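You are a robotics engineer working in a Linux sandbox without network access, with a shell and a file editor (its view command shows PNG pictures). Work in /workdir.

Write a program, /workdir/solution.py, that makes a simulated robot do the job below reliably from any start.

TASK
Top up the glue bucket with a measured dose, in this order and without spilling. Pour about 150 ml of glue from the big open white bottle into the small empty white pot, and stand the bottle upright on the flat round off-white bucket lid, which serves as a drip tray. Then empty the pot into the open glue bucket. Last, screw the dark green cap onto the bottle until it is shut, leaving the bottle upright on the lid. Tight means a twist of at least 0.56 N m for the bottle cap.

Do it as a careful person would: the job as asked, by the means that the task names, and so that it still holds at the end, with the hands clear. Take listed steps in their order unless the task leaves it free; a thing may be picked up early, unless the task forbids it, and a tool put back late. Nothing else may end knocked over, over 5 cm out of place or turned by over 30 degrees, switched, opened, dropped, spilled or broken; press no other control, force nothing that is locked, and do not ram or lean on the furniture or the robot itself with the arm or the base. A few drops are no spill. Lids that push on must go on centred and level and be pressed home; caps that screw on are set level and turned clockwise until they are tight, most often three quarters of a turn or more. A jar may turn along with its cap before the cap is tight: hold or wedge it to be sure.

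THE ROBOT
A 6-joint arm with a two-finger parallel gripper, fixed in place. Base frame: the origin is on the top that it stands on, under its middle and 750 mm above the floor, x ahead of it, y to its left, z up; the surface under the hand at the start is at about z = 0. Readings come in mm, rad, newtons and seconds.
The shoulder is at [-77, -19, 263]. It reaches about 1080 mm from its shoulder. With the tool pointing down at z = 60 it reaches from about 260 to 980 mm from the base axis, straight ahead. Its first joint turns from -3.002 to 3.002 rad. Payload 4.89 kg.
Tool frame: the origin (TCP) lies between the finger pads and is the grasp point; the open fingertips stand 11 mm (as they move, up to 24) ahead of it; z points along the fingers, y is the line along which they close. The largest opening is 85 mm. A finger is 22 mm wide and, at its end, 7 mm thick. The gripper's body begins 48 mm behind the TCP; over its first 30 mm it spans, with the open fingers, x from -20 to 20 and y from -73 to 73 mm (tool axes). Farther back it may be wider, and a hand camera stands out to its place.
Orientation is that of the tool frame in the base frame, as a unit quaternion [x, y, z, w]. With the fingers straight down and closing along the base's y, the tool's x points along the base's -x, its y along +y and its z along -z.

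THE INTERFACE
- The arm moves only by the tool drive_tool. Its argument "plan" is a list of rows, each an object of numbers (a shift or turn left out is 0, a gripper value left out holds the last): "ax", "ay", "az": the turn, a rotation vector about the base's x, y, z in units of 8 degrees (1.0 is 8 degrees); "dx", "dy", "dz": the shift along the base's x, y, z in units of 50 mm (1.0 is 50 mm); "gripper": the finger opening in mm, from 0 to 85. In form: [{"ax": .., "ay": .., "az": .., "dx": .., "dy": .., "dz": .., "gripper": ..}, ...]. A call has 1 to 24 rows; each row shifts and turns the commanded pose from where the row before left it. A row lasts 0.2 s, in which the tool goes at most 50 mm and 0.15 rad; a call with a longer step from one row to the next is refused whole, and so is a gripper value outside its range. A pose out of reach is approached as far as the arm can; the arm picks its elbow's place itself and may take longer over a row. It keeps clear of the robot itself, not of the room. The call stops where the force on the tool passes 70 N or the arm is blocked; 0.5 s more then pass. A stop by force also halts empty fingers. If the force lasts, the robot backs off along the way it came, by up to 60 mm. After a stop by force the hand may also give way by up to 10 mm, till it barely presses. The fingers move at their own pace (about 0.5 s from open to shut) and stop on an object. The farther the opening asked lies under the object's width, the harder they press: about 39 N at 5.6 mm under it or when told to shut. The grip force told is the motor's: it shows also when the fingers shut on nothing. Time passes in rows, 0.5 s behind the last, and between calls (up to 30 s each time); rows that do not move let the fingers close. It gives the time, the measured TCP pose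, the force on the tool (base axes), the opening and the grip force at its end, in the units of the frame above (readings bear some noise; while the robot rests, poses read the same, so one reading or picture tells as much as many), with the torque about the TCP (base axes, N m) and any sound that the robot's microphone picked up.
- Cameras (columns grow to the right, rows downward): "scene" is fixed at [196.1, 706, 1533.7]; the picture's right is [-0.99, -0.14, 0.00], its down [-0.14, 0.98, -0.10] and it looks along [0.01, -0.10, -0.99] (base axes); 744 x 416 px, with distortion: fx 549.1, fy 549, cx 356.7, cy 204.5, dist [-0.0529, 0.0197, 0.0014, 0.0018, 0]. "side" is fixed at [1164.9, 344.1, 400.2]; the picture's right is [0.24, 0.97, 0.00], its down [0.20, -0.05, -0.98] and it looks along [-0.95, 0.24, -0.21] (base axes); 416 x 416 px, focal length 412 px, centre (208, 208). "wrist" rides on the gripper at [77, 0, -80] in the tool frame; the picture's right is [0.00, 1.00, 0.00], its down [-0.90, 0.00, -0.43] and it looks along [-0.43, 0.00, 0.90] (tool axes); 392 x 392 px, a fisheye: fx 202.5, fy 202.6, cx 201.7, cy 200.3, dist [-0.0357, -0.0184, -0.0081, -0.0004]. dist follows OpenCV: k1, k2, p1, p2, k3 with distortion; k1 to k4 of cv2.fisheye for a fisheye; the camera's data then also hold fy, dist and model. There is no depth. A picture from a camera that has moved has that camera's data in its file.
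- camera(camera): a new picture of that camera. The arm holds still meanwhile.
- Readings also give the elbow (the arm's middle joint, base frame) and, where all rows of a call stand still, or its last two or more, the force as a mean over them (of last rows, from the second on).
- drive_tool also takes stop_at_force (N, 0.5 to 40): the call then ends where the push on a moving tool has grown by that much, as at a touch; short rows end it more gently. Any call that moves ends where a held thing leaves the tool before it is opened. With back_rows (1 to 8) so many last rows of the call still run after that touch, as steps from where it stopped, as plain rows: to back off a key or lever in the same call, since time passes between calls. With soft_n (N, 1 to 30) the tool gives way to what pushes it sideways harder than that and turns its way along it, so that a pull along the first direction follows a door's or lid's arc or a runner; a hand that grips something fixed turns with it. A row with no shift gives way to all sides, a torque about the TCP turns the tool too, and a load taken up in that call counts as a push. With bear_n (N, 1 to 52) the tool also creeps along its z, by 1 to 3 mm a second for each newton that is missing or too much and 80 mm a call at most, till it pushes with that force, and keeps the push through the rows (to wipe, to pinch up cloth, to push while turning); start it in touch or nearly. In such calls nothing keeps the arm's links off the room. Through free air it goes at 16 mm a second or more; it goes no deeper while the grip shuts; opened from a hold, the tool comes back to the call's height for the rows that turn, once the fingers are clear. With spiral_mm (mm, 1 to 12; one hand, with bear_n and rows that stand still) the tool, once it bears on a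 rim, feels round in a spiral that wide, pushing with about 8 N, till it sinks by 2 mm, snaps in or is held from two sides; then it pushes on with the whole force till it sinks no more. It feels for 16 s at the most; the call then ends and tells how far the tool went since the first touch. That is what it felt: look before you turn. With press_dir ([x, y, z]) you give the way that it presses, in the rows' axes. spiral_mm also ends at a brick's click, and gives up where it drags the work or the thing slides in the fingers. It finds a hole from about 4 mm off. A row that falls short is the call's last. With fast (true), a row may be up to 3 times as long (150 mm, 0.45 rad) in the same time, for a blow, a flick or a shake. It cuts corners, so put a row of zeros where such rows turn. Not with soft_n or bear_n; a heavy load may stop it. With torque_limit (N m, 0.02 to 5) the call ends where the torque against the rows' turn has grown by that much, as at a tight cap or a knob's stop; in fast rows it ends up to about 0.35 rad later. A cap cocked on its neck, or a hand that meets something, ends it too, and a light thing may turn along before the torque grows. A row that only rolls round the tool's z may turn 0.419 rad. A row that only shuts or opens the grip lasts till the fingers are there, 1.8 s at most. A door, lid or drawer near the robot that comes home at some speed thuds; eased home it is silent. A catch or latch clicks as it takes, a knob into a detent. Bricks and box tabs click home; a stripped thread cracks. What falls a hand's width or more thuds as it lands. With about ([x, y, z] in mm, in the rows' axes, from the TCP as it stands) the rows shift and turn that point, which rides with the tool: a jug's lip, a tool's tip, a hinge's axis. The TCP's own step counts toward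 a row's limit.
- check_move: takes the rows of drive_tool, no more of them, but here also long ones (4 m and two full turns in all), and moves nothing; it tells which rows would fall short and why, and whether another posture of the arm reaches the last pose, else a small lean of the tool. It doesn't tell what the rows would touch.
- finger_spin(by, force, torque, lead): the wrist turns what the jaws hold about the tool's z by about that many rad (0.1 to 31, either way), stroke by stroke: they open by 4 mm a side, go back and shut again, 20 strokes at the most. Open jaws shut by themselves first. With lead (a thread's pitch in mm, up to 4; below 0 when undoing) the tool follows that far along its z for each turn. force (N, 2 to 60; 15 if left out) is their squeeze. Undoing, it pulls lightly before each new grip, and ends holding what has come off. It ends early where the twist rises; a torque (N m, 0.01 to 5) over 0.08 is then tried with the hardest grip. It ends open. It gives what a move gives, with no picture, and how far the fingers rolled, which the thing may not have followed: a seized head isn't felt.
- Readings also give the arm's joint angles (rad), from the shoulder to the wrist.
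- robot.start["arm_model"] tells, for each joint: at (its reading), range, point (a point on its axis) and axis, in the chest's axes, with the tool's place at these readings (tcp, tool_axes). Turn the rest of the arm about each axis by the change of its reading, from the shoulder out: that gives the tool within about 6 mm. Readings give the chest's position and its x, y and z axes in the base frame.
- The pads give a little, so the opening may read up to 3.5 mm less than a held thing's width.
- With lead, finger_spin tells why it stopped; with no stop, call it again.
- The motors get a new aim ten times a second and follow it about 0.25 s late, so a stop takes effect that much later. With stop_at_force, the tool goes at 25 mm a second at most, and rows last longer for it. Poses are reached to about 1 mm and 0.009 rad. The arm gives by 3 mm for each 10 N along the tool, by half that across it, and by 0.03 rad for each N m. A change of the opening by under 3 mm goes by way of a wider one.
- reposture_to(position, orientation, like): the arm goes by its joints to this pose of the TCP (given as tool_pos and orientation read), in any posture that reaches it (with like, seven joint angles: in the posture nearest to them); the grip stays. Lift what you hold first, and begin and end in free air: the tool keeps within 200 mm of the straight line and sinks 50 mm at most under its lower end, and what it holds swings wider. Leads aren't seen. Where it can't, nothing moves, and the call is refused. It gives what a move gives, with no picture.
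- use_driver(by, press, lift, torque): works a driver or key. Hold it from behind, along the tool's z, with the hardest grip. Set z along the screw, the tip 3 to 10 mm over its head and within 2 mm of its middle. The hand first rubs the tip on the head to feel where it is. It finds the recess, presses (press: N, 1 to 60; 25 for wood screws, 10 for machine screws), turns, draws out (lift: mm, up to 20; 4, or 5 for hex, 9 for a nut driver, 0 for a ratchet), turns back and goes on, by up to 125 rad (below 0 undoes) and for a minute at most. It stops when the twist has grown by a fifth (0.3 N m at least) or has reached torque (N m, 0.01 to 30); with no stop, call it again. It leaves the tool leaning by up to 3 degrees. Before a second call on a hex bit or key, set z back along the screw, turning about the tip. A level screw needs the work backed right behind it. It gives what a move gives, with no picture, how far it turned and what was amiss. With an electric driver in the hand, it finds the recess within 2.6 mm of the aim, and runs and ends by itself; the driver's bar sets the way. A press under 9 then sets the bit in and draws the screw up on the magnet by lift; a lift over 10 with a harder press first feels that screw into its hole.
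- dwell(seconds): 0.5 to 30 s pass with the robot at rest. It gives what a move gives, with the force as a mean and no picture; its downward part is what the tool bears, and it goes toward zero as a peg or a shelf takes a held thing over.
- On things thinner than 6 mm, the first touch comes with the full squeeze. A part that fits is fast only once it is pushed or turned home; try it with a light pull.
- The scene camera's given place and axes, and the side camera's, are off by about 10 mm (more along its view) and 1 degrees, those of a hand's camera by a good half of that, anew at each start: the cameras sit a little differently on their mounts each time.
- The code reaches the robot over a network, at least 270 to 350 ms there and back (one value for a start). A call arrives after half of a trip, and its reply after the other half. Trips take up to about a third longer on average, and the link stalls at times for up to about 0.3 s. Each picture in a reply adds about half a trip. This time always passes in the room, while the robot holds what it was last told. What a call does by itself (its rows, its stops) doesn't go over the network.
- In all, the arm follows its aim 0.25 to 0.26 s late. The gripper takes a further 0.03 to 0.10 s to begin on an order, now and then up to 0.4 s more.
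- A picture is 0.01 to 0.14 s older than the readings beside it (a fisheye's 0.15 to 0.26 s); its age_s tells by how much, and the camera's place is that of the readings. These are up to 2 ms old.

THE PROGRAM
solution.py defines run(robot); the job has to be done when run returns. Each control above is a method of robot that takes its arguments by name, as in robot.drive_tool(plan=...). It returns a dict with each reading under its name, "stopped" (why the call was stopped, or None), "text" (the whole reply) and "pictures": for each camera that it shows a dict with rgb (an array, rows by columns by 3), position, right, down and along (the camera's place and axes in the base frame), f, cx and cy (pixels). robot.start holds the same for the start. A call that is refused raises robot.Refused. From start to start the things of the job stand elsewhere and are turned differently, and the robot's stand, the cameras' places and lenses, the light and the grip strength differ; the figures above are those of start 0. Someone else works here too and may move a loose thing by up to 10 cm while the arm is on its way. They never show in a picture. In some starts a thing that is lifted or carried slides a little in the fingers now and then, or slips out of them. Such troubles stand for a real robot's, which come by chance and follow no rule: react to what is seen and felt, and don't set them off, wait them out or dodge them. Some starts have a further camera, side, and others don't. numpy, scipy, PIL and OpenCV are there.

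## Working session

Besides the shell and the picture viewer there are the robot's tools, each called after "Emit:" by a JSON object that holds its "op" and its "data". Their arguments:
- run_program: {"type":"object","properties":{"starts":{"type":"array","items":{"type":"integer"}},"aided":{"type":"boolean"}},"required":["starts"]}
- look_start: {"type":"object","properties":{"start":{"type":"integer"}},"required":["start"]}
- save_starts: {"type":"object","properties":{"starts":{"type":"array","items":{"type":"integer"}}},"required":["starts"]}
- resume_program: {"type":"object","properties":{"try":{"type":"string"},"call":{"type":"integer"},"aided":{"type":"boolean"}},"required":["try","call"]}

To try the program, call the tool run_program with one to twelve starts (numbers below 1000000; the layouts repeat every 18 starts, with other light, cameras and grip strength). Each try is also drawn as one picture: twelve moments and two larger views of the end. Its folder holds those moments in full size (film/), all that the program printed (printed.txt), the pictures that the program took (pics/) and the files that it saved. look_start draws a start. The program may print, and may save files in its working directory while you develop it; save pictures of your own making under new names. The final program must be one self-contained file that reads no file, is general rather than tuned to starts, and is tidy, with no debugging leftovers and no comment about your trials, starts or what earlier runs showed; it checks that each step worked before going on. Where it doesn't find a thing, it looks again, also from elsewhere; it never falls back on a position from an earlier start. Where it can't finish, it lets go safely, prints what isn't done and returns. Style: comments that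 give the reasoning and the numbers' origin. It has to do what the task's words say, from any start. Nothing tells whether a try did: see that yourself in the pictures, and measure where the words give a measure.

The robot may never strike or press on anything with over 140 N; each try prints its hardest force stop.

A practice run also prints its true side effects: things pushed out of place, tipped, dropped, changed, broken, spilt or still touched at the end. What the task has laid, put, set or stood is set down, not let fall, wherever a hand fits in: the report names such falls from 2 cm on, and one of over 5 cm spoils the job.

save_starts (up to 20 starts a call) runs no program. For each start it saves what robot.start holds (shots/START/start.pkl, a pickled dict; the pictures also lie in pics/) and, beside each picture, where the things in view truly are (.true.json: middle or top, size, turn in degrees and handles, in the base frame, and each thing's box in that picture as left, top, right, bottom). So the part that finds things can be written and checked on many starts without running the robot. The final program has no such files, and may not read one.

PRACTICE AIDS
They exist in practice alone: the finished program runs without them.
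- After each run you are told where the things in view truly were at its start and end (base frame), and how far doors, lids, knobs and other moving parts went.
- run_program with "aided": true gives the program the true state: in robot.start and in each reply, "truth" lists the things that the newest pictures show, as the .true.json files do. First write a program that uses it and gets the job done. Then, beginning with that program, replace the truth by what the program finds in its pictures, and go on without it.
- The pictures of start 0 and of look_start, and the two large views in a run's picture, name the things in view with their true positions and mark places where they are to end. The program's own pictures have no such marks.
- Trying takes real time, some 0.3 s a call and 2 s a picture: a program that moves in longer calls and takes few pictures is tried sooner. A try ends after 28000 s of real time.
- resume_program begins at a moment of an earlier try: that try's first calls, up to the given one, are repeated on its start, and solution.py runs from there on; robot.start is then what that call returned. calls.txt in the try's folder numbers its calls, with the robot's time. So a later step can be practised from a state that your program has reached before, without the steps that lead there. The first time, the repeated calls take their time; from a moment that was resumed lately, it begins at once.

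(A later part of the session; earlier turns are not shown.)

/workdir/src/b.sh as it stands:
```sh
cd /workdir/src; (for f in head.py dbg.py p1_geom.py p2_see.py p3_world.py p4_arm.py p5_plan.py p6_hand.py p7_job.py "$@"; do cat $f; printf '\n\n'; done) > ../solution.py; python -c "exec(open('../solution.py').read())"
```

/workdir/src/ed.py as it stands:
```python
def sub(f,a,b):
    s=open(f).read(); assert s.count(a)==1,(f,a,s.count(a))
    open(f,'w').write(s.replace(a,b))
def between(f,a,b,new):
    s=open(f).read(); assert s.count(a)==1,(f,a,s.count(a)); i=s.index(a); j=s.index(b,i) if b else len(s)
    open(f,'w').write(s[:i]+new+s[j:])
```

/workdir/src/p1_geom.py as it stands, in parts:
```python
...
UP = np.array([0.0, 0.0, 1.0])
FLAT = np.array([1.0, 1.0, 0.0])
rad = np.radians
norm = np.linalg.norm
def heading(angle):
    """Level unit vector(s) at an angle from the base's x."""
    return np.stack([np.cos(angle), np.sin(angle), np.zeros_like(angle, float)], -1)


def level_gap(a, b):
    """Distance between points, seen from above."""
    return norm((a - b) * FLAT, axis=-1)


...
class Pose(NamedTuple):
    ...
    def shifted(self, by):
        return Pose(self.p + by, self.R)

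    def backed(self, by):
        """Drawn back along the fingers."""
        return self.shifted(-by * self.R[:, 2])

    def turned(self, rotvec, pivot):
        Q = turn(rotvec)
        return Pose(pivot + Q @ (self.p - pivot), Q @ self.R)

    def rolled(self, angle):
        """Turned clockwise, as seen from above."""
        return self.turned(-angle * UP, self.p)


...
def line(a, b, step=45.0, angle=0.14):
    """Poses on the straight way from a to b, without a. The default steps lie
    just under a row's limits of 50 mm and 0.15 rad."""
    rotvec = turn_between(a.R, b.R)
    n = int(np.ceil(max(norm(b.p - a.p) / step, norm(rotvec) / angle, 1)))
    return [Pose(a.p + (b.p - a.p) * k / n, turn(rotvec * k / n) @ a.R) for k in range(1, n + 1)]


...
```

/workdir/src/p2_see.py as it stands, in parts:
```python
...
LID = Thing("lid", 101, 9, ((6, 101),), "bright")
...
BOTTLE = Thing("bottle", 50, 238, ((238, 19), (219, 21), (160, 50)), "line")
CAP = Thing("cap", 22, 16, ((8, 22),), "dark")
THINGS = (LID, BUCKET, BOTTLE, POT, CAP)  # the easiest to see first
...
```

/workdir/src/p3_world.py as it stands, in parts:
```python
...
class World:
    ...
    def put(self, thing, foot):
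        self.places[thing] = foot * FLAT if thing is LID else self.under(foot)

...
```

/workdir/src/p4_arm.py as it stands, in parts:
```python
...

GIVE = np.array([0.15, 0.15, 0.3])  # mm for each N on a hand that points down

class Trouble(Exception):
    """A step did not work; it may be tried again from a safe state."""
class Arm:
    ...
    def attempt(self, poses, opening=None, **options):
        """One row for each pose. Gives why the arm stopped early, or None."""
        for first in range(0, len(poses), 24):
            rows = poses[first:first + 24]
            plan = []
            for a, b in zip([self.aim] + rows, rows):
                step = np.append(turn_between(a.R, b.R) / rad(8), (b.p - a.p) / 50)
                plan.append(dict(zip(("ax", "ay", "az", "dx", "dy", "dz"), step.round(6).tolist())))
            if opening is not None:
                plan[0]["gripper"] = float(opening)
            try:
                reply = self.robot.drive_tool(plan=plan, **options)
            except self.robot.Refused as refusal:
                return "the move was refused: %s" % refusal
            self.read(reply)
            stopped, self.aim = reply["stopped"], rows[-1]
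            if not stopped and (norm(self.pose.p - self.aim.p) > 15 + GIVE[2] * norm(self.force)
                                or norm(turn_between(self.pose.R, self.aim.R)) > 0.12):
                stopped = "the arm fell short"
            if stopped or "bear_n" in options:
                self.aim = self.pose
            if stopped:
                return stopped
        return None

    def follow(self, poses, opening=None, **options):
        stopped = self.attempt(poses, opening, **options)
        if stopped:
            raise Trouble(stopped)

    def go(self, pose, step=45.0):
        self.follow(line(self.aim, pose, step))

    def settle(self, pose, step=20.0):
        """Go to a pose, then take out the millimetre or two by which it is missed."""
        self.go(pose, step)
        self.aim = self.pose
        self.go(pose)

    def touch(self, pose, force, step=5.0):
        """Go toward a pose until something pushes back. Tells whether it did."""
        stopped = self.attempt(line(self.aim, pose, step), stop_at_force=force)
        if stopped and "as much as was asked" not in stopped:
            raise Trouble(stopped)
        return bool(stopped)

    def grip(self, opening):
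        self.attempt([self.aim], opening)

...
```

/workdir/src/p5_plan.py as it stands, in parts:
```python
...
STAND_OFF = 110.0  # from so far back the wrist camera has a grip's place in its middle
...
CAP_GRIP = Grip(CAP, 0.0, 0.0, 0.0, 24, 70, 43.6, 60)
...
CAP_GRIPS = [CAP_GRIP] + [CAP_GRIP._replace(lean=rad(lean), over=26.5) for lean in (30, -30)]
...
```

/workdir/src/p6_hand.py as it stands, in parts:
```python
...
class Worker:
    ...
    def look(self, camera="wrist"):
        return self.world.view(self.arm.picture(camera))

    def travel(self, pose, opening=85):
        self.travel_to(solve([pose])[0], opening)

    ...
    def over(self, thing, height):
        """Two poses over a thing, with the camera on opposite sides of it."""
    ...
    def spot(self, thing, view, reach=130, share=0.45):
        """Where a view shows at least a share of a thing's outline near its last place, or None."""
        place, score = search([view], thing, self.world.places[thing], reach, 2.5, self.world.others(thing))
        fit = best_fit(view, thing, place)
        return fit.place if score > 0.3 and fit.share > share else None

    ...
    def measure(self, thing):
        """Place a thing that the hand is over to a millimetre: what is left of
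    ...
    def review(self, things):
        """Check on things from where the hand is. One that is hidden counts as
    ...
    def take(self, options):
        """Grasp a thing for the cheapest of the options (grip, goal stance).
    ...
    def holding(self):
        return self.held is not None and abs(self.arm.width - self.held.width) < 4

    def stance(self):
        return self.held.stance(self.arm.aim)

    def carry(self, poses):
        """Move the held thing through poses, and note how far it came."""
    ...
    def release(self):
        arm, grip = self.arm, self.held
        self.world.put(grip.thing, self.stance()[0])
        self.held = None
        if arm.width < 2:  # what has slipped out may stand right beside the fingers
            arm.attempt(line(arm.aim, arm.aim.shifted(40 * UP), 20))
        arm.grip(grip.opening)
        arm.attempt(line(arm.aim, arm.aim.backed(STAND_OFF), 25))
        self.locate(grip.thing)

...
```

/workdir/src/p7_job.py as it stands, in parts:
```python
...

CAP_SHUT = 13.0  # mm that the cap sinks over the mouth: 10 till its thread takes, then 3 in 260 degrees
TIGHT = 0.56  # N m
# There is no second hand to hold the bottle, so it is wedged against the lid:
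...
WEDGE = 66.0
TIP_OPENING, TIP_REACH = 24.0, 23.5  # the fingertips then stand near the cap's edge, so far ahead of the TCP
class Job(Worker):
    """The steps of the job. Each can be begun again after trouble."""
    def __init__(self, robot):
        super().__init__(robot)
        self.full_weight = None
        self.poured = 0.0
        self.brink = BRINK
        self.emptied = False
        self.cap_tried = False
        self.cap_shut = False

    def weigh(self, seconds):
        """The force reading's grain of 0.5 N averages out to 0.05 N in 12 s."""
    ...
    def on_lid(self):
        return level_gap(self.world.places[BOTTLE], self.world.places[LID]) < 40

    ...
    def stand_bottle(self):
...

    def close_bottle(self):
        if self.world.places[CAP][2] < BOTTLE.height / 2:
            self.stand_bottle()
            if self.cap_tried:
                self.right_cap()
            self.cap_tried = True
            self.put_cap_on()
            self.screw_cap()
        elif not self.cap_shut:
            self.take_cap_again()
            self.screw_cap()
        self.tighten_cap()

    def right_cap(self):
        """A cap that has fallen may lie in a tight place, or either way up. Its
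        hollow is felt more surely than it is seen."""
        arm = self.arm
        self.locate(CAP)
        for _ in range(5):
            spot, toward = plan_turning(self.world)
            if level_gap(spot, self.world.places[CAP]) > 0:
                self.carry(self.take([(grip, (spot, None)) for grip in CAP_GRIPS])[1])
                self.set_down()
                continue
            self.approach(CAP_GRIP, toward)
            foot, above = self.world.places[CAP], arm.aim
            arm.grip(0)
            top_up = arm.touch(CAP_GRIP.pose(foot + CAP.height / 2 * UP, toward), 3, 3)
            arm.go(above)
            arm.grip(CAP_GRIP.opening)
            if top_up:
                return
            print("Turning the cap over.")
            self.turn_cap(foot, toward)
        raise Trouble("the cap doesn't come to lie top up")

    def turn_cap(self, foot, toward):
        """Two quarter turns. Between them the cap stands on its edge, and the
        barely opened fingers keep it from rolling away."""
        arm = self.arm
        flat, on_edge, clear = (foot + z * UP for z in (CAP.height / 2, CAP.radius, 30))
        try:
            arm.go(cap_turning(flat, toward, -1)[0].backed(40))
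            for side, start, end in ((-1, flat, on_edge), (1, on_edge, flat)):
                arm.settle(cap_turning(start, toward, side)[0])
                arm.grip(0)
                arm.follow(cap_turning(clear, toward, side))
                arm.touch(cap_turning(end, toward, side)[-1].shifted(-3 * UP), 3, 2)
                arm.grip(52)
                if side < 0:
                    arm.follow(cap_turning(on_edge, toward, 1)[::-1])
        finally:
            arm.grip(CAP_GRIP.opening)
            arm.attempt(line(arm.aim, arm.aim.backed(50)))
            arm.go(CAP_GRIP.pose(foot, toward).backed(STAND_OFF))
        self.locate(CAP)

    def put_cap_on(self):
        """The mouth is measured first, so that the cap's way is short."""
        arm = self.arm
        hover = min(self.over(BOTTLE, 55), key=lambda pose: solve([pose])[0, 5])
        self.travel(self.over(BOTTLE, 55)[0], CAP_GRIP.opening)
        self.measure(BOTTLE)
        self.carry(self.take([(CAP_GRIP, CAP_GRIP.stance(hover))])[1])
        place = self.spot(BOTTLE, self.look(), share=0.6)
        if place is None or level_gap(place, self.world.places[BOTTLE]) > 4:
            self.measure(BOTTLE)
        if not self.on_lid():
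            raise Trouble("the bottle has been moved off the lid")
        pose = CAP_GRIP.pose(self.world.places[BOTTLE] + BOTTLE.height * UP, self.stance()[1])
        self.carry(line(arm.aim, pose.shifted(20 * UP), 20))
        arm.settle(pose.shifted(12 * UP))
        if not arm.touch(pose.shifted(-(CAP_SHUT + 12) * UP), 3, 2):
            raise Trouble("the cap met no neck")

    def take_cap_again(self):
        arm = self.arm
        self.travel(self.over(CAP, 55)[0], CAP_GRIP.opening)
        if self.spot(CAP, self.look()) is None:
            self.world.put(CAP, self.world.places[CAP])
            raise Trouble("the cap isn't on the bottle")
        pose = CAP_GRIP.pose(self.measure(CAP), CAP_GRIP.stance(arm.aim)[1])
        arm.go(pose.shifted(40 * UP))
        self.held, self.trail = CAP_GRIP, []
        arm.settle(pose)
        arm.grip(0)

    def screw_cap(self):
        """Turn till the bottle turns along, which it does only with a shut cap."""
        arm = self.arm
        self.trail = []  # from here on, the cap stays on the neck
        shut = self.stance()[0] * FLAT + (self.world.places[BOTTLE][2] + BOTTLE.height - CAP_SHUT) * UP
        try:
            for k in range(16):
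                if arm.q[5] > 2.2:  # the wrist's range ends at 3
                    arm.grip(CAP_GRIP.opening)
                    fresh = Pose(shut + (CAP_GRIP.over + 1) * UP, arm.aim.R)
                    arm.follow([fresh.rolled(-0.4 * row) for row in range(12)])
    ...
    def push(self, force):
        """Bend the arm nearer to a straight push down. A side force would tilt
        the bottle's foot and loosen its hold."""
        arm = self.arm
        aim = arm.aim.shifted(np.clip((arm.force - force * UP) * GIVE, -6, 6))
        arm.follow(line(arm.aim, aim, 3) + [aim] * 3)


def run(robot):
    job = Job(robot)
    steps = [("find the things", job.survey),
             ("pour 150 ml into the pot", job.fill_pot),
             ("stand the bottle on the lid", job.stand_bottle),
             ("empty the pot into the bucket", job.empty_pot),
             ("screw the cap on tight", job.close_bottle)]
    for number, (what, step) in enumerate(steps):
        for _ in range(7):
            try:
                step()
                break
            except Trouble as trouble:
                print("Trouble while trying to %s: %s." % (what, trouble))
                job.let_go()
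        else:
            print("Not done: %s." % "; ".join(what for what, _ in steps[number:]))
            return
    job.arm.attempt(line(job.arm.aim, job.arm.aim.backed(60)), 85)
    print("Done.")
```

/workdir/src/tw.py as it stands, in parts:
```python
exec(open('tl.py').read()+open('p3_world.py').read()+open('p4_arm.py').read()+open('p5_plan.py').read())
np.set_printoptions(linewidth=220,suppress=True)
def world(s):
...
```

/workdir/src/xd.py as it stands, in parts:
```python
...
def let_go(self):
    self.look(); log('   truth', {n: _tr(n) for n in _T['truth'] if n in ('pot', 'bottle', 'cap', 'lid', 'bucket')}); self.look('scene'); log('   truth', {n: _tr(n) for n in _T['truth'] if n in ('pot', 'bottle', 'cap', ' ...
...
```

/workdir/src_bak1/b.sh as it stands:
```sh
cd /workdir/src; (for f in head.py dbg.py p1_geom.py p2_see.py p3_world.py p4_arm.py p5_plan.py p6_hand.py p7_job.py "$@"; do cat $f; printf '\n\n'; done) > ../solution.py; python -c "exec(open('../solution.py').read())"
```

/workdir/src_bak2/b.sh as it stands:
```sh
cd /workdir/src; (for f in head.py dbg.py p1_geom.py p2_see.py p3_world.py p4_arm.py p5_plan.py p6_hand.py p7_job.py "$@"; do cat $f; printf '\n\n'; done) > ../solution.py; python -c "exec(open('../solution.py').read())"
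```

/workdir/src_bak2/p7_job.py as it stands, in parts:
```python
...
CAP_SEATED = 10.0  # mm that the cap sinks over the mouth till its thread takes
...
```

Emit:
{"op": "resume_program", "data": {"try": "041_start16", "call": 146, "aided": true}}

```text
start 16: the program ran to its end; ended at 353 s after 78 calls; force stops 0; side effects: glue bottle/cap is still touched; picture: runs/043_start16/film.png
truly, at the start (base frame, mm): glue refill bottle middle [707.0, 140.0, 119.0], turned 18.0 degrees; glue pot middle [559.0, -57.0, 45.0], turned 105.0 degrees; bucket lid middle [520.0, 180.0, 5.0], turned 0.0 degrees; glue bucket middle [531.0, 477.0, 95.0], turned 8.0 degrees
truly, at the end (base frame, mm): glue refill bottle middle [510.0, 187.0, 128.0], turned 50.0 degrees; glue pot middle [559.0, -57.0, 45.0], turned 105.0 degrees; bucket lid middle [519.0, 181.0, 4.0], turned 0.0 degrees; glue bucket middle [531.0, 477.0, 95.0], turned 8.0 degrees; bottle cap middle [514.0, 186.0, 275.0], turned -22.0 degrees; foil scrap middle [554.0, 315.0, 3.0], turned 0.0 degrees; empty sachet middle [398.0, 318.0, 5.0], its own corners [[420.0, 299.0, 0.0], [428.0, 324.0, 1.0], [379.0, 342.0, 4.0], [369.0, 308.0, 0.0]], 76% lying open; paper scrap middle [582.0, 342.0, 2.0], turned 0.0 degrees; bucket handle middle [478.0, 470.0, 94.0], turned to -135.0 degrees (shut -135.0, open 135.0); wrapper scrap middle [415.0, 386.0, 3.0], turned 0.0 degrees; empty sachet middle [666.0, 352.0, 4.0], its own corners [[630.0, 338.0, 0.0], [670.0, 313.0, 3.0], [694.0, 360.0, 1.0], [661.0, 391.0, 0.0]], 95% lying open; paper scrap middle [717.0, 269.0, 2.0], turned 0.0 degrees; foam strip middle [306.0, 374.0, 14.0]
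truly, parts that move: bucket handle turns from -135 (shut) to 135 (open) degrees: -135 at the start, -135 to -135 on the way, -135 at the end
, 128.]), 0, 50.0), 'cap': (array([526., 175., 252.]), 20, -20.0)}
# 326  5  p [521.4 183.7 269.4] F [ 0.7 -1.  -0.6] T [ 0.01 -0.02 -0.03] w 43.3 q6 -2.03 
   hooked [ 0.7 -1.  -0.6] {'tle': (array([521., 188., 128.]), 1, 50.0), 'cap': (array([521., 186., 253.]), 20, -20.0)}
# 329  8  p [518.2 191.5 263.9] F [ 0.5 -0.7  0.1] T [ 0.01 -0.08 -0.01] w 43.3 q6 -1.82 
   level [518.2 191.5 263.9] [ 0.5 -0.7  0.1] {'tle': (array([521., 187., 128.]), 0, 50.0), 'cap': (array([520., 188., 248.]), 0, -22.0)}
# 331 go 3  p [519.1 187.9 263.3] F [ 0.3  2.6 -1. ] T [-0.01 -0.06  0.  ] w 43.3 q6 -1.83 
# 333 touch 6 {'stop_at_force': 3} p [518.9 187.6 261.3] F [-0.4  1.3  0.5] T [ 0.01 -0.06  0.02] w 43.3 q6 -1.83 STOP stopped in row 3: the force on the tool changed by as much as was asked; the commanded pos
   SUNK 9.7 [-0.4  1.3  0.5] {'tle': (array([520., 185., 128.]), 0, 50.0), 'cap': (array([520., 185., 245.]), 0, -22.0)}
# 335  5  p [520.3 187.6 290.9] F [ 0.5 -0.2 -0.1] T [-0.01  0.03 -0.03] w 43.3 q6 -1.83 
# 337 go<settle 3  p [518.8 175.2 287. ] F [-0.1 -0.6  0.3] T [ 0.01  0.01 -0.01] w 43.3 q6 -2.04 
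# 338 go<settle 1  p [518.  176.5 286.6] F [-0.9  0.  -1. ] T [ 0.01  0.   -0.01] w 43.3 q6 -2.04 
# 341 touch 15 {'stop_at_force': 2.5} p [518.5 175.5 269.8] F [ 1.3 -0.6  0.6] T [ 0.04 -0.06 -0.02] w 43.3 q6 -2.04 STOP stopped in row 11: the force on the tool changed by as much as was asked; the commanded po
== off 20 (-2, -3) touch -1.1 {'tle': (array([517., 185., 128.]), 0, 50.0), 'cap': (array([518., 178., 254.]), 20, -20.0)}
# 344  5  p [514.6 186.  270.3] F [ 1.8 -2.  -0.2] T [-0.04 -0.03 -0.03] w 43.3 q6 -2.03 
   hooked [ 1.8 -2.  -0.2] {'tle': (array([515., 188., 129.]), 2, 50.0), 'cap': (array([514., 188., 254.]), 20, -20.0)}
# 347  8  p [511.6 194.1 264.4] F [ 2.  -0.7 -0.7] T [-0.01 -0.06  0.  ] w 43.3 q6 -1.82 
   level [511.6 194.1 264.4] [ 2.  -0.7 -0.7] {'tle': (array([515., 188., 129.]), 1, 50.0), 'cap': (array([513., 191., 249.]), 0, -22.0)}
# 349 go 3  p [512.9 189.3 264.2] F [ 1.   1.2 -0.3] T [0.01 0.   0.02] w 43.3 q6 -1.83 
# 350 touch 7 {'stop_at_force': 3} p [513.2 189.1 261.2] F [-0.3 -0.1  0.8] T [ 0.    0.01 -0.02] w 43.3 q6 -1.83 STOP stopped in row 3: the force on the tool changed by as much as was asked; the commanded pos
   SUNK 9.8 [-0.3 -0.1  0.8] {'tle': (array([515., 186., 128.]), 0, 50.0), 'cap': (array([515., 186., 245.]), 0, -22.0)}
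# 352  5  p [512.4 189.4 290.9] F [ 0.8 -0.8  1.2] T [ 0.01 -0.02  0.  ] w 43.3 q6 -1.83
```

```bash
cd /workdir; grep -v "^#" runs/043_start16/printed.txt | sed 's/array//g' | cut -c1-230
```

```text
== off 20 (0, 0) touch -3.4 {'tle': (([522., 182., 128.]), 0, 50.0), 'cap': (([525., 174., 252.]), 20, -21.0)}
   hooked [ 1.  -1.4  0.1] {'tle': (([521., 184., 128.]), 1, 50.0), 'cap': (([522., 184., 252.]), 20, -21.0)}
   level [520.  189.6 262. ] [ 0.  -1.7  0.6] {'tle': (([521., 185., 128.]), 0, 50.0), 'cap': (([521., 187., 247.]), 1, -22.0)}
   SUNK 9.9 [0.6 1.6 0.9] {'tle': (([522., 184., 128.]), 0, 50.0), 'cap': (([521., 183., 246.]), 1, -22.0)}
== off 20 (3, 0) touch -3.1 {'tle': (([525., 186., 128.]), 0, 49.0), 'cap': (([529., 174., 252.]), 20, -21.0)}
   hooked [ 0.1 -1.7 -0.7] {'tle': (([525., 186., 128.]), 0, 49.0), 'cap': (([526., 184., 253.]), 20, -21.0)}
   level [524.4 190.6 262.1] [-0.8 -1.5 -0.1] {'tle': (([525., 187., 128.]), 0, 49.0), 'cap': (([525., 188., 247.]), 1, -22.0)}
   SUNK 9.6 [0.  0.9 0.8] {'tle': (([527., 185., 128.]), 1, 49.0), 'cap': (([526., 184., 246.]), 1, -22.0)}
== off 20 (-3, 0) touch -4.2 {'tle': (([528., 186., 128.]), 0, 49.0), 'cap': (([530., 180., 251.]), 20, -20.0)}
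   hooked [ 1.3 -1.5  0. ] {'tle': (([526., 189., 129.]), 2, 49.0), 'cap': (([526., 189., 252.]), 20, -20.0)}
   level [523.9 194.5 261.1] [1.1 0.2 2.3] {'tle': (([526., 191., 128.]), 0, 49.0), 'cap': (([525., 191., 245.]), 0, -22.0)}
   SUNK 10.0 [0.  3.4 0.2] {'tle': (([526., 189., 128.]), 0, 49.0), 'cap': (([526., 189., 245.]), 0, -22.0)}
== off 20 (0, 3) touch -0.3 {'tle': (([522., 185., 128.]), 0, 50.0), 'cap': (([528., 179., 255.]), 20, -19.0)}
   hooked [-0.4 -1.9  0.1] {'tle': (([522., 187., 128.]), 1, 50.0), 'cap': (([525., 187., 256.]), 20, -19.0)}
   level [522.  194.7 265.6] [-1.3 -1.9 -0.4] {'tle': (([523., 188., 128.]), 1, 50.0), 'cap': (([523., 191., 250.]), 1, -22.0)}
   SUNK 9.7 [-1.1 -0.1 -0.4] {'tle': (([524., 186., 128.]), 0, 50.0), 'cap': (([525., 186., 246.]), 1, -22.0)}
== off 20 (2, -3) touch -2.2 {'tle': (([523., 187., 128.]), 0, 50.0), 'cap': (([526., 175., 252.]), 20, -20.0)}
   hooked [ 0.7 -1.  -0.6] {'tle': (([521., 188., 128.]), 1, 50.0), 'cap': (([521., 186., 253.]), 20, -20.0)}
   level [518.2 191.5 263.9] [ 0.5 -0.7  0.1] {'tle': (([521., 187., 128.]), 0, 50.0), 'cap': (([520., 188., 248.]), 0, -22.0)}
   SUNK 9.7 [-0.4  1.3  0.5] {'tle': (([520., 185., 128.]), 0, 50.0), 'cap': (([520., 185., 245.]), 0, -22.0)}
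== off 20 (-2, -3) touch -1.1 {'tle': (([517., 185., 128.]), 0, 50.0), 'cap': (([518., 178., 254.]), 20, -20.0)}
   hooked [ 1.8 -2.  -0.2] {'tle': (([515., 188., 129.]), 2, 50.0), 'cap': (([514., 188., 254.]), 20, -20.0)}
   level [511.6 194.1 264.4] [ 2.  -0.7 -0.7] {'tle': (([515., 188., 129.]), 1, 50.0), 'cap': (([513., 191., 249.]), 0, -22.0)}
   SUNK 9.8 [-0.3 -0.1  0.8] {'tle': (([515., 186., 128.]), 0, 50.0), 'cap': (([515., 186., 245.]), 0, -22.0)}
```

```bash
cd /workdir; rm -rf src_bak3; cp -r src src_bak3; cd src; cat > e_1.py <<'EOF'
from ed import *
# arm
sub('p4_arm.py', "> 15 + GIVE[2] * norm(self.force)", "> 15 + 2.5 * GIVE[2] * norm(self.force)")
sub('p4_arm.py', "GIVE = np.array([0.15, 0.15, 0.3])  # mm for each N on a hand that points down",
    "# Least give of a hand that points down, in mm for each N; far out it is twice that.\nGIVE = np.array([0.15, 0.15, 0.3])")
sub('p4_arm.py', '''            if stopped or "bear_n" in options:
                self.aim = self.pose
            if stopped:
                return stopped
''', '''            if stopped:
                self.aim = self.pose
                return stopped
''')
sub('p4_arm.py', '''    def settle(self, pose, step=20.0):''', '''    def retreat(self, pose, step=25.0):
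        """Go on through a stop: fingers that spring back are taken for a lost hold."""
        for _ in range(3):
            if not self.attempt(line(self.aim, pose, step)):
                break

    def settle(self, pose, step=20.0):''')
sub('p4_arm.py', '''    def grip(self, opening):''', '''    def push(self, force, roll=0.0, angle=0.26):
        """Bend the arm nearer to a straight push down, and roll the hand meanwhile."""
        aim = self.aim.shifted((self.force - force * UP) * GIVE).rolled(roll)
        self.follow(line(self.aim, aim, 3, angle) + [aim] * (2 if roll else 3))

    def grip(self, opening):''')
# spotting
sub('p6_hand.py', '''        return fit.place if score > 0.3 and fit.share > share else None''',
'''        # Dark gaps and the bottle's mouth look half like the cap, but are fainter or of another size.
        alike = score > (0.55 if thing is CAP else 0.3) and abs(fit.radius / thing.rings[0][1] - 1) < 0.13
        return fit.place if alike and fit.share > share else None''')
sub('p6_hand.py', '''        if arm.width < 2:  # what has slipped out may stand right beside the fingers
            arm.attempt(line(arm.aim, arm.aim.shifted(40 * UP), 20))
        arm.grip(grip.opening)
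        arm.attempt(line(arm.aim, arm.aim.backed(STAND_OFF), 25))''', '''        if arm.width < 2:  # what has slipped out may stand right beside the fingers
            arm.retreat(arm.aim.shifted(40 * UP))
        arm.grip(grip.opening)
        arm.retreat(arm.aim.backed(STAND_OFF))''')
# job
between('p7_job.py', "    def close_bottle(self):", "    def right_cap(self):", '''    def close_bottle(self):
        if self.world.places[CAP][2] < BOTTLE.height / 2:
            self.stand_bottle()
            if self.cap_tried:
                self.right_cap()
            self.cap_tried = True
            self.put_cap_on()
        if not self.cap_shut:
            self.screw_cap()
        self.tighten_cap()

''')
sub('p7_job.py', "            arm.attempt(line(arm.aim, arm.aim.backed(50)))\n", "            arm.retreat(arm.aim.backed(50))\n")
between('p7_job.py', "    def put_cap_on(self):", "def run(robot):", '''    def put_cap_on(self):
        """The mouth is measured first, so that the cap's way is short."""
        hover = self.over(BOTTLE, 55)[0]
        self.travel(hover, CAP_GRIP.opening)
        self.measure(BOTTLE)
        self.carry(self.take([(grip, CAP_GRIP.stance(hover)) for grip in CAP_GRIPS[:1]])[1])
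        place = self.spot(BOTTLE, self.look(), share=0.6)
        sure = place is not None and level_gap(place, self.world.places[BOTTLE]) < 4
        for _ in range(3):
            if not sure:
                self.measure(BOTTLE)
            if not self.on_lid():
                raise Trouble("the bottle has been moved off the lid")
            if self.hook_cap(self.world.places[BOTTLE] + BOTTLE.height * UP):
                return
            sure = False
        raise Trouble("the cap doesn't go over the neck")

    def hook_cap(self, mouth):
        """The cap has only a millimetre of play, and the light bottle follows a cap
        that is rubbed over its rim. So the cap's near edge is dipped beside the
        neck and draws it to the middle; the cap is level again before it sinks to
        the thread. That forgives 4 mm. Tells whether it is left sitting there."""
        arm = self.arm
        toward = self.stance()[1]
        ahead, level = heading(toward), CAP_GRIP.pose(mouth, toward)
        tilt = np.cross(UP, ahead) * rad(20)
        tilted = level.turned(tilt, mouth).shifted(6 * ahead)
        self.carry(line(arm.aim, tilted.shifted(24 * UP), 20))
        seated = False
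        try:
            arm.settle(tilted.shifted(16 * UP))
            if arm.touch(tilted.shifted(-10 * UP), 2.5, 2):
                on_rim = (arm.pose.p - tilted.p) * UP  # holds also for a cap that has slid
                hooked = tilted.shifted(on_rim + UP - 9 * ahead)
                arm.follow(line(arm.aim, hooked, 2.5)
                           + [hooked.turned(-tilt * k / 8, mouth + 15 * ahead - 6 * UP) for k in range(1, 9)])
                arm.go(Pose(level.p * FLAT + arm.aim.p * UP, level.R), 2)
                # The neck takes in 10 mm, of which the tilted cap had gone 4 at the most.
                seated = arm.touch(level.shifted(on_rim - 16 * UP), 3, 2) and \\
                    arm.pose.p[2] < level.p[2] + on_rim[2] - 3
        finally:
            if seated or not self.holding():  # a cap that has slipped out is looked for here first
                self.world.places[CAP], self.held = mouth - CAP_SEATED * UP, None
                arm.grip(CAP_GRIP.opening)
            arm.retreat(Pose(arm.aim.p * FLAT + (level.p + 30) * UP, arm.aim.R), 10)
        return self.held is None

    def over_cap(self):
        """The foot of the cap on the bottle, measured anew."""
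        if level_gap(self.arm.pose.p, self.world.places[CAP]) > 60:
            self.travel(self.over(CAP, 55)[0], CAP_GRIP.opening)
        try:
            return self.measure(CAP)
        except Trouble:
            if self.spot(BOTTLE, self.look(), share=0.6) is not None:  # its mouth is bare
                self.world.put(CAP, self.world.places[CAP])
                self.cap_shut = False
            raise

    def screw_cap(self):
        """Turn, with a push that holds the bottle against the thread's drag of
        0.07 N m, till the bottle turns along, which takes 0.25 N m."""
        arm = self.arm
        foot = self.over_cap()
        arm.go(Pose(foot + (CAP_GRIP.over + 30) * UP, arm.aim.R))
        self.world.places[CAP] = foot - (CAP_SHUT - CAP_SEATED) * UP * (not self.cap_turned)
        self.cap_turned = True
        try:
            for _ in range(3):
                # Back to the start of the wrist's range, which is 3 rad either way.
                arm.follow(line(arm.aim, arm.aim, angle=1) + [arm.aim.rolled(back) for back in np.linspace(0, -2.6 - arm.q[5], 15)[1:]])
                arm.settle(Pose(foot + CAP_GRIP.over * UP, arm.aim.R))
                arm.grip(0)
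                for _ in range(3):
                    arm.push(SCREWING)
                while arm.q[5] < 2.3:
                    if abs(arm.width - CAP_GRIP.width) > 4:
                        raise Trouble("the fingers have not got the cap")
                    arm.push(SCREWING, 0.6)
                    if arm.torque[2] > 0.17:
                        self.cap_shut = True
                        return
                self.unhand(foot)
            raise Trouble("the cap doesn't shut")
        finally:
            self.unhand(foot)

    def unhand(self, foot):
        """Take the push off the cap, and only then the fingers."""
        arm = self.arm
        arm.retreat(arm.pose, 4)
        arm.grip(CAP_GRIP.opening)
        arm.retreat(Pose(foot + (CAP_GRIP.over + 30) * UP, arm.aim.R))

    def tighten_cap(self):
        """The cap would slide through the fingers under the wedging push, so the
        fingertips push and turn on its top."""
        arm = self.arm
        pose = Pose(self.over_cap() + (CAP.height + TIP_REACH) * UP, arm.aim.R)
        arm.grip(TIP_OPENING)
        twists = []
        try:
            arm.settle(pose.shifted(14 * UP))
            if not arm.touch(pose.shifted(-6 * UP), 3, 2):
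                raise Trouble("the fingertips met no cap")
            if arm.pose.p[2] > pose.p[2] + 2.5:
                self.cap_shut = False
                raise Trouble("the cap stands too high")
            # Turn in steps of 5 degrees till the twist rises no more.
            while len(twists) < 12 and (len(twists) < 4 or np.mean(twists[-2:]) > np.mean(twists[-4:-2]) + 0.02):
                for _ in range(10):
                    arm.push(WEDGE)  # straight: a side force would tilt the bottle's foot and loosen its hold
                    if arm.force[2] > WEDGE - 3:
                        break
                arm.follow(line(arm.aim, arm.aim.rolled(0.09), angle=0.031) + [arm.aim.rolled(0.09)] * 2)
                twists.append(arm.torque[2])
        finally:
            arm.retreat(Pose(arm.pose.p + 10 * UP, arm.pose.R), 5)
            arm.grip(CAP_GRIP.opening)
            arm.retreat(Pose(pose.p + 30 * UP, arm.aim.R))
        twist = np.convolve(twists, [0.5, 0.5]).max()
        if twist < TIGHT + 0.02:
            raise Trouble("the cap took only %.2f N m" % twist)
        print("Tightened the cap with %.2f N m." % twist)


''')
sub('p7_job.py', "CAP_SHUT = 13.0  # mm that the cap sinks over the mouth: 10 till its thread takes, then 3 in 260 degrees\n",
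 "CAP_SEATED, CAP_SHUT = 10.0, 13.0  # mm that the cap sinks over the mouth; the last 3 take 260 degrees\nSCREWING = 20.0  # N\n")
sub('p7_job.py', "        self.cap_shut = False\n\n    def weigh", "        self.cap_turned = False\n        self.cap_shut = False\n\n    def weigh")
sub('p7_job.py', "        for _ in range(7):\n            try:\n                step()", "        for _ in range(12):\n            try:\n                step()")
EOF
python e_1.py; sed -n '/def screw_cap/,/def unhand/p' p7_job.py | head -5
```

```text
    def screw_cap(self):
        """Turn, with a push that holds the bottle against the thread's drag of
        0.07 N m, till the bottle turns along, which takes 0.25 N m."""
        arm = self.arm
        foot = self.over_cap()
```

```bash
cd /workdir/src; cat > e_2.py <<'EOF'
from ed import *
sub('p2_see.py', '((8, 22),), "dark")', '((10, 22),), "dark")')
between('p4_arm.py', "    def push(self, force, roll", "    def grip(self, opening):", '''    def push(self, force, roll=0.0):
        """Bend the arm nearer to a straight push down, and roll the hand meanwhile."""
        aim = self.aim.shifted((self.force - force * UP) * GIVE).rolled(roll)
        self.follow(line(self.aim, aim, 3) + [aim] * 3)

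''')
sub('p7_job.py', "self.take([(grip, CAP_GRIP.stance(hover)) for grip in CAP_GRIPS[:1]])", "self.take([(CAP_GRIP, CAP_GRIP.stance(hover))])")
between('p7_job.py', "    def hook_cap(self, mouth):", "    def tighten_cap(self):", '''    def hook_cap(self, mouth):
        """The cap has only a millimetre of play, and the light bottle follows a cap
        that is rubbed over its rim. So one edge of the cap is dipped beside the
        neck and draws it to the middle; the cap is level again before it sinks to
        the thread. That forgives 4 mm. Tells whether it is left sitting there."""
        arm = self.arm
        toward = self.stance()[1]
        low_side, level = -heading(toward), CAP_GRIP.pose(mouth, toward)
        tilt = np.cross(UP, low_side) * rad(20)
        tilted = level.turned(tilt, mouth).shifted(7.5 * low_side)
        seated = False
        try:
            self.carry(line(arm.aim, tilted.shifted(24 * UP), 20))
            arm.settle(tilted.shifted(16 * UP))
            if arm.touch(tilted.shifted(-10 * UP), 2.5, 2):
                felt = (arm.pose.p - tilted.p) * UP  # takes in a slide of the cap in the fingers
                hooked = tilted.shifted(felt + UP - 10 * low_side)
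                arm.follow(line(arm.aim, hooked, 2.5)
                           + [hooked.turned(-tilt * k / 8, mouth + 16 * low_side - 6 * UP) for k in range(1, 9)])
                arm.go(Pose(level.p * FLAT + arm.aim.p * UP, level.R), 2)
                # The neck takes in 10 mm, of which the tilted cap had gone 0 to 4.
                seated = arm.touch(level.shifted(felt - 16 * UP), 3, 2) and (level.p + felt - arm.pose.p)[2] > 3
        finally:
            if seated or not self.holding():  # a cap that has slipped out here is looked for on the neck first
                self.world.places[CAP], self.held = mouth - CAP_SHUT * UP, None
                arm.grip(CAP_GRIP.opening)
            arm.retreat(Pose(arm.aim.p * FLAT + (level.p[2] + 30) * UP, arm.aim.R), 10)
        return self.held is None

    def cap_on_bottle(self):
        """The foot of the cap on the bottle, measured anew."""
        world = self.world
        if level_gap(self.arm.pose.p, world.places[CAP]) > 60:
            self.travel(self.over(CAP, 55)[0], CAP_GRIP.opening)
        try:
            world.put(BOTTLE, self.measure(CAP))
        except Trouble:
            if self.spot(BOTTLE, self.look(), share=0.6) is not None:  # its mouth is bare
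                world.put(CAP, world.places[CAP])
                self.cap_shut = False
            raise
        return world.places[CAP]

    def upright_at(self, foot):
        """The hand's pose for a cap at `foot`, at the hand's present heading."""
        return CAP_GRIP.pose(foot, CAP_GRIP.stance(self.arm.aim)[1])

    def screw_cap(self):
        """Turn the cap till the bottle turns along. With the push on it, that
        takes 0.25 N m, while the thread drags with 0.07."""
        arm = self.arm
        foot = self.cap_on_bottle()
        for _ in range(3):
            above = self.upright_at(foot + 30 * UP)
            arm.go(above)
            arm.follow([above.rolled(back) for back in np.linspace(0, -2.75 - arm.q[5], 16)[1:]])  # the wrist turns 3 rad either way
            try:
                arm.settle(self.upright_at(foot + 2 * UP))
                arm.grip(0)
                for roll in [0] * 2 + [0.69] * 8:
                    if abs(arm.width - CAP_GRIP.width) > 4:
                        raise Trouble("the fingers have not got the cap")
                    arm.push(SCREWING, roll)
                    if arm.torque[2] > 0.17:
                        self.cap_shut = True
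                        return
            finally:
                arm.retreat(arm.pose, 4)  # takes off the push
                arm.grip(CAP_GRIP.opening)
                arm.retreat(self.upright_at(foot + 30 * UP))
        raise Trouble("the cap doesn't shut")

''')
sub('p7_job.py', "pose = Pose(self.over_cap() + (CAP.height + TIP_REACH) * UP, arm.aim.R)", "pose = Pose(self.cap_on_bottle() + (CAP.height + TIP_REACH) * UP, arm.aim.R)")
sub('p7_job.py', "CAP_SEATED, CAP_SHUT = 10.0, 13.0  # mm that the cap sinks over the mouth; the last 3 take 260 degrees\nSCREWING = 20.0  # N\n",
 "CAP_SHUT = 13.0  # mm that the cap sinks over the mouth: 10 till its thread takes, then 3 in 260 degrees\nSCREWING = 20.0  # N; about half of what makes the cap slide in the fingers\n")
sub('p7_job.py', "        self.cap_turned = False\n", "")
sub('p7_job.py', '''        self.tighten_cap()

''', '''        if not self.cap_tight:
            self.tighten_cap()
        self.review([LID])
        if level_gap(self.world.places[BOTTLE], self.world.places[LID]) > LID.radius - BOTTLE.radius:
            raise Trouble("the shut bottle doesn't stand wholly on the lid")

''')
sub('p7_job.py', "        self.cap_shut = False\n\n    def weigh", "        self.cap_shut = False\n        self.cap_tight = False\n\n    def weigh")
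sub('p7_job.py', '''        print("Tightened the cap''', '''        self.cap_tight = True
        print("Tightened the cap''')
EOF
python e_2.py; cat > xe.py <<'EOF'
def run(robot):
    job = Job(robot)
    for step in (job.survey, job.stand_bottle, job.close_bottle):
        for _ in range(8):
            try:
                step(); break
            except Trouble as trouble:
                print("Trouble: %s." % trouble); job.let_go()
        else:
            return
    job.arm.attempt(line(job.arm.aim, job.arm.aim.backed(60)), 85); job.look()
EOF
bash b.sh xd.py xe.py
```

```text
(no output)
```

```bash
cd /workdir/src; bash b.sh xd.py
```

```text
(no output)
```

Emit:
{"op": "run_program", "data": {"starts": [8,11], "aided": true}}

```text
start 8: the program ran to its end; ended at 957 s after 504 calls; force stops 0; side effects: none; picture: runs/044_start8/film.png
truly, at the start (base frame, mm): glue refill bottle middle [207.0, 856.0, 119.0], turned -134.0 degrees; glue pot middle [478.0, 667.0, 45.0], turned 66.0 degrees; bucket lid middle [280.0, 620.0, 5.0], turned -180.0 degrees; glue bucket middle [269.0, 323.0, 95.0], turned -172.0 degrees
truly, at the end (base frame, mm): glue refill bottle middle [317.0, 666.0, 128.0], turned -41.0 degrees; glue pot middle [65.0, 509.0, 48.0], turned 68.0 degrees; bucket lid middle [288.0, 638.0, 4.0], turned 164.0 degrees; glue bucket middle [269.0, 323.0, 95.0], turned -172.0 degrees; bottle cap middle [317.0, 667.0, 242.0], turned 18.0 degrees; foil scrap middle [246.0, 485.0, 3.0], turned -180.0 degrees; empty sachet middle [402.0, 482.0, 5.0], its own corners [[380.0, 501.0, 0.0], [372.0, 476.0, 1.0], [421.0, 458.0, 4.0], [431.0, 492.0, 0.0]], 76% lying open; paper scrap middle [218.0, 458.0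, 2.0], turned 180.0 degrees; bucket handle middle [322.0, 330.0, 94.0], turned to -135.0 degrees (shut -135.0, open 135.0); paper scrap middle [83.0, 528.0, 2.0], turned -180.0 degrees; empty sachet middle [134.0, 448.0, 4.0], its own corners [[171.0, 462.0, 0.0], [130.0, 487.0, 3.0], [105.0, 440.0, 0.0], [139.0, 408.0, 0.0]], 96% lying open; foam strip middle [494.0, 426.0, 14.0]
truly, parts that move: bucket handle turns from -135 (shut) to 135 (open) degrees: -135 at the start, -135 to -135 on the way, -135 at the end
P stopped in row 9: the force on the tool changed by as much as was asked; the commanded pos
# 932 push<tighten_cap<close_bottle 10  p [313.7 664.6 273.7] F [-2.6 -2.9 34.8] T [-0.31  0.18 -0.01] w 25.0 q6 1.39 
# 934 push<tighten_cap<close_bottle 7  p [314.  664.7 273.4] F [-4.3 -4.7 54.4] T [-0.29  0.2   0.  ] w 26.2 q6 1.39 
# 936 push<tighten_cap<close_bottle 5  p [313.9 664.5 273.2] F [-3.3 -5.2 61.5] T [-0.18  0.16 -0.04] w 26.8 q6 1.39 
# 937 push<tighten_cap<close_bottle 4  p [313.6 664.3 272.7] F [-1.1 -4.1 64.9] T [-0.12  0.08 -0.02] w 27.1 q6 1.39 
# 939 tighten_cap<close_bottle 5  p [313.3 665.  273. ] F [-2.1 -1.7 62.8] T [-0.04  0.1   0.59] w 27.5 q6 1.46 
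# 941 push<tighten_cap<close_bottle 4  p [313.2 665.2 272.9] F [-0.8 -2.7 64.5] T [-0.03  0.06  0.25] w 27.5 q6 1.47 
# 942 tighten_cap<close_bottle 5  p [313.3 665.5 272.4] F [-1.5  1.  64.8] T [0.09 0.03 0.54] w 27.8 q6 1.55 
# 944 push<tighten_cap<close_bottle 4  p [313.6 666.  272.5] F [-2.1 -1.2 64.3] T [0.   0.05 0.24] w 27.8 q6 1.56 
# 946 tighten_cap<close_bottle 5  p [314.1 666.  272.7] F [-1.2  1.3 64.2] T [0.07 0.   0.48] w 28.0 q6 1.64 
# 948 push<tighten_cap<close_bottle 4  p [314.2 666.  272.7] F [-1.4  0.9 64. ] T [ 0.11 -0.06  0.17] w 28.0 q6 1.65 
# 950 tighten_cap<close_bottle 5  p [314.1 665.6 272.6] F [ 0.9  1.6 66.1] T [ 0.08 -0.19  0.6 ] w 28.2 q6 1.73 
# 952 retreat<tighten_cap<close_bottle 9  p [314.7 664.9 274.8] F [ 0.1 -0.2  0.6] T [-0.01  0.02  0.01] w 23.9 q6 1.73 STOP stopped in row 9: the held thing left the tool; the commanded pose is now the measured one
# 953 retreat<tighten_cap<close_bottle 2  p [314.7 665.3 281.1] F [-0.1  0.7 -0.6] T [0.01 0.01 0.06] w 23.9 q6 1.73 
# 955 grip<tighten_cap<close_bottle 1  p [314.7 665.3 281.3] F [ 0.  -0.1  0. ] T [-0.02  0.03 -0.04] w 70.0 q6 1.73 
# 956 retreat<tighten_cap<close_bottle 1  p [316.7 663.  302.4] F [ 0.5  0.2 -0.3] T [ 0.01 -0.01  0.  ] w 70.0 q6 1.72 
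Trouble while trying to screw the cap on tight: the cap took only 0.56 N m.
#    truth {'bottle': 'T[317.0, 666.0, 128.0] y-41.0 t0', 'pot': 'T[65.0, 509.0, 48.0] y68.0 t4', 'lid': 'T[288.0, 638.0, 4.0] y164.0 t0', 'bucket': 'T[269.0, 323.0, 95.0] y-172.0 t0', 'cap': 'T[317.0, 667.0, 242.0] y18.0 t0'}
#    truth {'bottle': 'T[317.0, 666.0, 128.0] y-41.0 t0', 'pot': 'T[65.0, 509.0, 48.0] y68.0 t4', 'lid': 'T[288.0, 638.0, 4.0] y164.0 t0', 'bucket': 'T[269.0, 323.0, 95.0] y-172.0 t0', 'cap': 'T[317.0, 667.0, 242.0] y18.0 t0'}
Not done: screw the cap on tight.

start 11: the program ran to its end; ended at 936 s after 502 calls; force stops 0; side effects: none; picture: runs/044_start11/film.png
truly, at the start (base frame, mm): glue refill bottle middle [141.0, 842.0, 119.0], turned -40.0 degrees; glue pot middle [550.0, 692.0, 45.0], turned 24.0 degrees; bucket lid middle [280.0, 620.0, 5.0], turned -180.0 degrees; glue bucket middle [269.0, 323.0, 95.0], turned -172.0 degrees; honeycomb pad middle [399.0, 75.0, 314.0], turned -80.0 degrees; honeycomb pad middle [404.0, 77.0, 284.0], turned -80.0 degrees; honeycomb pad middle [261.0, 93.0, 314.0], turned -83.0 degrees; honeycomb pad middle [405.0, 77.0, 254.0], turned -80.0 degrees; honeycomb pad middle [262.0, 96.0, 284.0], turned -84.0 degrees; honeycomb pad middle [403.0, 73.0, 224.0], turned -79.0 degrees; honeycomb pad middle [260.0, 93.0, 254.0], turned -82.0 degrees; honeycomb pad middle [257.0, 94.0, 224.0], turned -83.0 degrees; honeycomb pad middle [408.0, 69.0, 194.0], turned -80.0 degrees; honeycomb pad middle [457.0, -111.0, 344.0], turned -81.0 degrees; honeycomb pad middle [256.0, 96.0, 194.0], turned -83.0 degrees; honeycomb pad middle [405.0, 75.0, 164.0], turned -80.0 degrees
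truly, at the end (base frame, mm): glue refill bottle middle [308.0, 657.0, 128.0], turned 106.0 degrees; glue pot middle [64.0, 521.0, 48.0], turned 25.0 degrees; bucket lid middle [290.0, 635.0, 4.0], turned 164.0 degrees; glue bucket middle [269.0, 323.0, 95.0], turned -172.0 degrees; bottle cap middle [308.0, 657.0, 243.0], turned 51.0 degrees; foil scrap middle [246.0, 485.0, 3.0], turned -180.0 degrees; empty sachet middle [402.0, 482.0, 5.0], its own corners [[380.0, 501.0, 0.0], [372.0, 476.0, 1.0], [421.0, 458.0, 4.0], [431.0, 492.0, 0.0]], 76% lying open; bucket handle middle [322.0, 331.0, 94.0], turned to -135.0 degrees (shut -135.0, open 135.0); paper scrap middle [85.0, 530.0, 2.0], turned -179.0 degrees; empty sachet middle [134.0, 448.0, 4.0], its own corners [[170.0, 462.0, 0.0], [130.0, 487.0, 3.0], [106.0, 440.0, 1.0], [139.0, 409.0, 0.0]], 95% lying open
truly, parts that move: bucket handle turns from -135 (shut) to 135 (open) degrees: -135 at the start, -135 to -135 on the way, -135 at the end
e 10 {'stop_at_force': 3} p [307.6 652.9 274.4] F [-0.5 -0.6  1. ] T [ 0.03 -0.03  0.02] w 24.1 q6 1.38 STOP stopped in row 9: the force on the tool changed by as much as was asked; the commanded pos
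# 908 push<tighten_cap<close_bottle 10  p [307.9 653.8 273.3] F [-1.3 -4.6 37.3] T [-0.29  0.16  0.02] w 25.9 q6 1.38 
# 910 push<tighten_cap<close_bottle 6  p [308.  653.8 273. ] F [-2.7 -4.7 55.5] T [-0.23  0.16 -0.01] w 26.8 q6 1.38 
# 912 push<tighten_cap<close_bottle 5  p [308.4 653.6 272.9] F [-3.4 -3.4 61. ] T [-0.15  0.16 -0.03] w 27.3 q6 1.37 
# 913 push<tighten_cap<close_bottle 4  p [308.2 653.6 272.8] F [-1.9 -2.4 62.4] T [-0.08  0.17  0.04] w 27.7 q6 1.37 
# 915 push<tighten_cap<close_bottle 4  p [308.2 653.4 272.6] F [-1.7 -2.8 64.4] T [-0.09  0.17 -0.01] w 27.7 q6 1.37 
# 917 tighten_cap<close_bottle 5  p [308.  653.8 272.6] F [-1.5 -1.4 64.3] T [0.04 0.15 0.58] w 28.0 q6 1.44 
# 918 push<tighten_cap<close_bottle 4  p [307.8 653.9 272.6] F [-0.1 -1.1 64.3] T [0.03 0.1  0.23] w 28.0 q6 1.46 
# 920 tighten_cap<close_bottle 5  p [307.8 653.8 272.5] F [-0.8 -0.1 63.7] T [0.08 0.02 0.62] w 28.5 q6 1.54 
# 922 push<tighten_cap<close_bottle 4  p [307.9 653.8 272.4] F [-1.1 -0.  65.5] T [0.05 0.02 0.21] w 28.5 q6 1.55 
# 924 tighten_cap<close_bottle 5  p [308.2 653.9 272.3] F [-0.5  0.1 65.5] T [ 0.07 -0.07  0.5 ] w 28.9 q6 1.63 
# 925 push<tighten_cap<close_bottle 4  p [308.3 653.9 272.3] F [-0.3  0.8 65.2] T [ 0.07 -0.09  0.21] w 28.9 q6 1.64 
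# 927 tighten_cap<close_bottle 5  p [308.2 654.2 272.5] F [ 1.1  0.9 65. ] T [ 0.1  -0.16  0.48] w 28.9 q6 1.72 
# 930 retreat<tighten_cap<close_bottle 9  p [307.9 653.5 274.7] F [-0.2  0.6  3.1] T [-0.06  0.01  0.  ] w 24.5 q6 1.72 STOP stopped in row 9: the held thing left the tool; the commanded pose is now the measured one
# 931 retreat<tighten_cap<close_bottle 2  p [308.3 654.3 281.5] F [-0.3 -0.2  0.6] T [-0.01 -0.05  0.02] w 24.5 q6 1.72 
# 932 grip<tighten_cap<close_bottle 1  p [308.3 654.3 281.3] F [-0.1  0.  -0.1] T [-0.03 -0.02  0.02] w 71.0 q6 1.72 
# 933 retreat<tighten_cap<close_bottle 1  p [307.2 653.  303.3] F [ 0.   0.  -0.3] T [-0.05 -0.01  0.  ] w 71.0 q6 1.72 
Tightened the cap with 0.60 N m.
#      spot lid fish [290.9 634.2   0. ] d [10.5 13.8] sh 0.73 r 102.0 ok T[290.0, 635.0, 4.0] y164.0 t0
#      spot lid scene [290.7 633.6   0. ] d [10.2 13.3] sh 0.87 r 101.5 ok T[290.0, 635.0, 4.0] y164.0 t0
# 936  2  p [305.8 650.9 363.4] F [ 1.  -0.1  0.3] T [-0.01  0.03 -0.02] w 85.2 q6 1.72 
Done.
```

```bash
cd /workdir; for s in 8 11; do echo == $s; grep -v "^#" runs/044_start$s/printed.txt; grep "TIP" runs/044_start$s/printed.txt; done
```

```text
== 8
Poured 148 ml.
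Trouble while trying to stand the bottle on the lid: the bottle has slid down in the fingers.
Trouble while trying to screw the cap on tight: the cap took only 0.52 N m.
Trouble while trying to screw the cap on tight: the cap took only 0.53 N m.
Trouble while trying to screw the cap on tight: the cap took only 0.51 N m.
Trouble while trying to screw the cap on tight: the cap took only 0.54 N m.
Trouble while trying to screw the cap on tight: the cap took only 0.54 N m.
Trouble while trying to screw the cap on tight: the cap took only 0.55 N m.
Trouble while trying to screw the cap on tight: the cap took only 0.53 N m.
Trouble while trying to screw the cap on tight: the cap took only 0.53 N m.
Trouble while trying to screw the cap on tight: the cap took only 0.46 N m.
Trouble while trying to screw the cap on tight: the cap took only 0.55 N m.
Trouble while trying to screw the cap on tight: the cap took only 0.53 N m.
Trouble while trying to screw the cap on tight: the cap took only 0.56 N m.
Not done: screw the cap on tight.
# TIP peak 89.37 brink 84.90 poured 0.0
# TIP peak 89.73 brink 85.08 poured 96.0
== 11
Trouble while trying to pour 150 ml into the pot: the pot isn't where it was.
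Poured 157 ml.
Trouble while trying to screw the cap on tight: the cap took only 0.57 N m.
Trouble while trying to screw the cap on tight: the cap took only 0.57 N m.
Trouble while trying to screw the cap on tight: the cap took only 0.49 N m.
Trouble while trying to screw the cap on tight: the cap took only 0.55 N m.
Trouble while trying to screw the cap on tight: the cap took only 0.48 N m.
Trouble while trying to screw the cap on tight: the cap took only 0.52 N m.
Trouble while trying to screw the cap on tight: the cap took only 0.56 N m.
Trouble while trying to screw the cap on tight: the cap took only 0.52 N m.
Trouble while trying to screw the cap on tight: the cap took only 0.41 N m.
Trouble while trying to screw the cap on tight: the cap took only 0.48 N m.
Tightened the cap with 0.60 N m.
Done.
# TIP peak 89.37 brink 84.90 poured 0.0
# TIP peak 89.63 brink 85.01 poured 97.5
```

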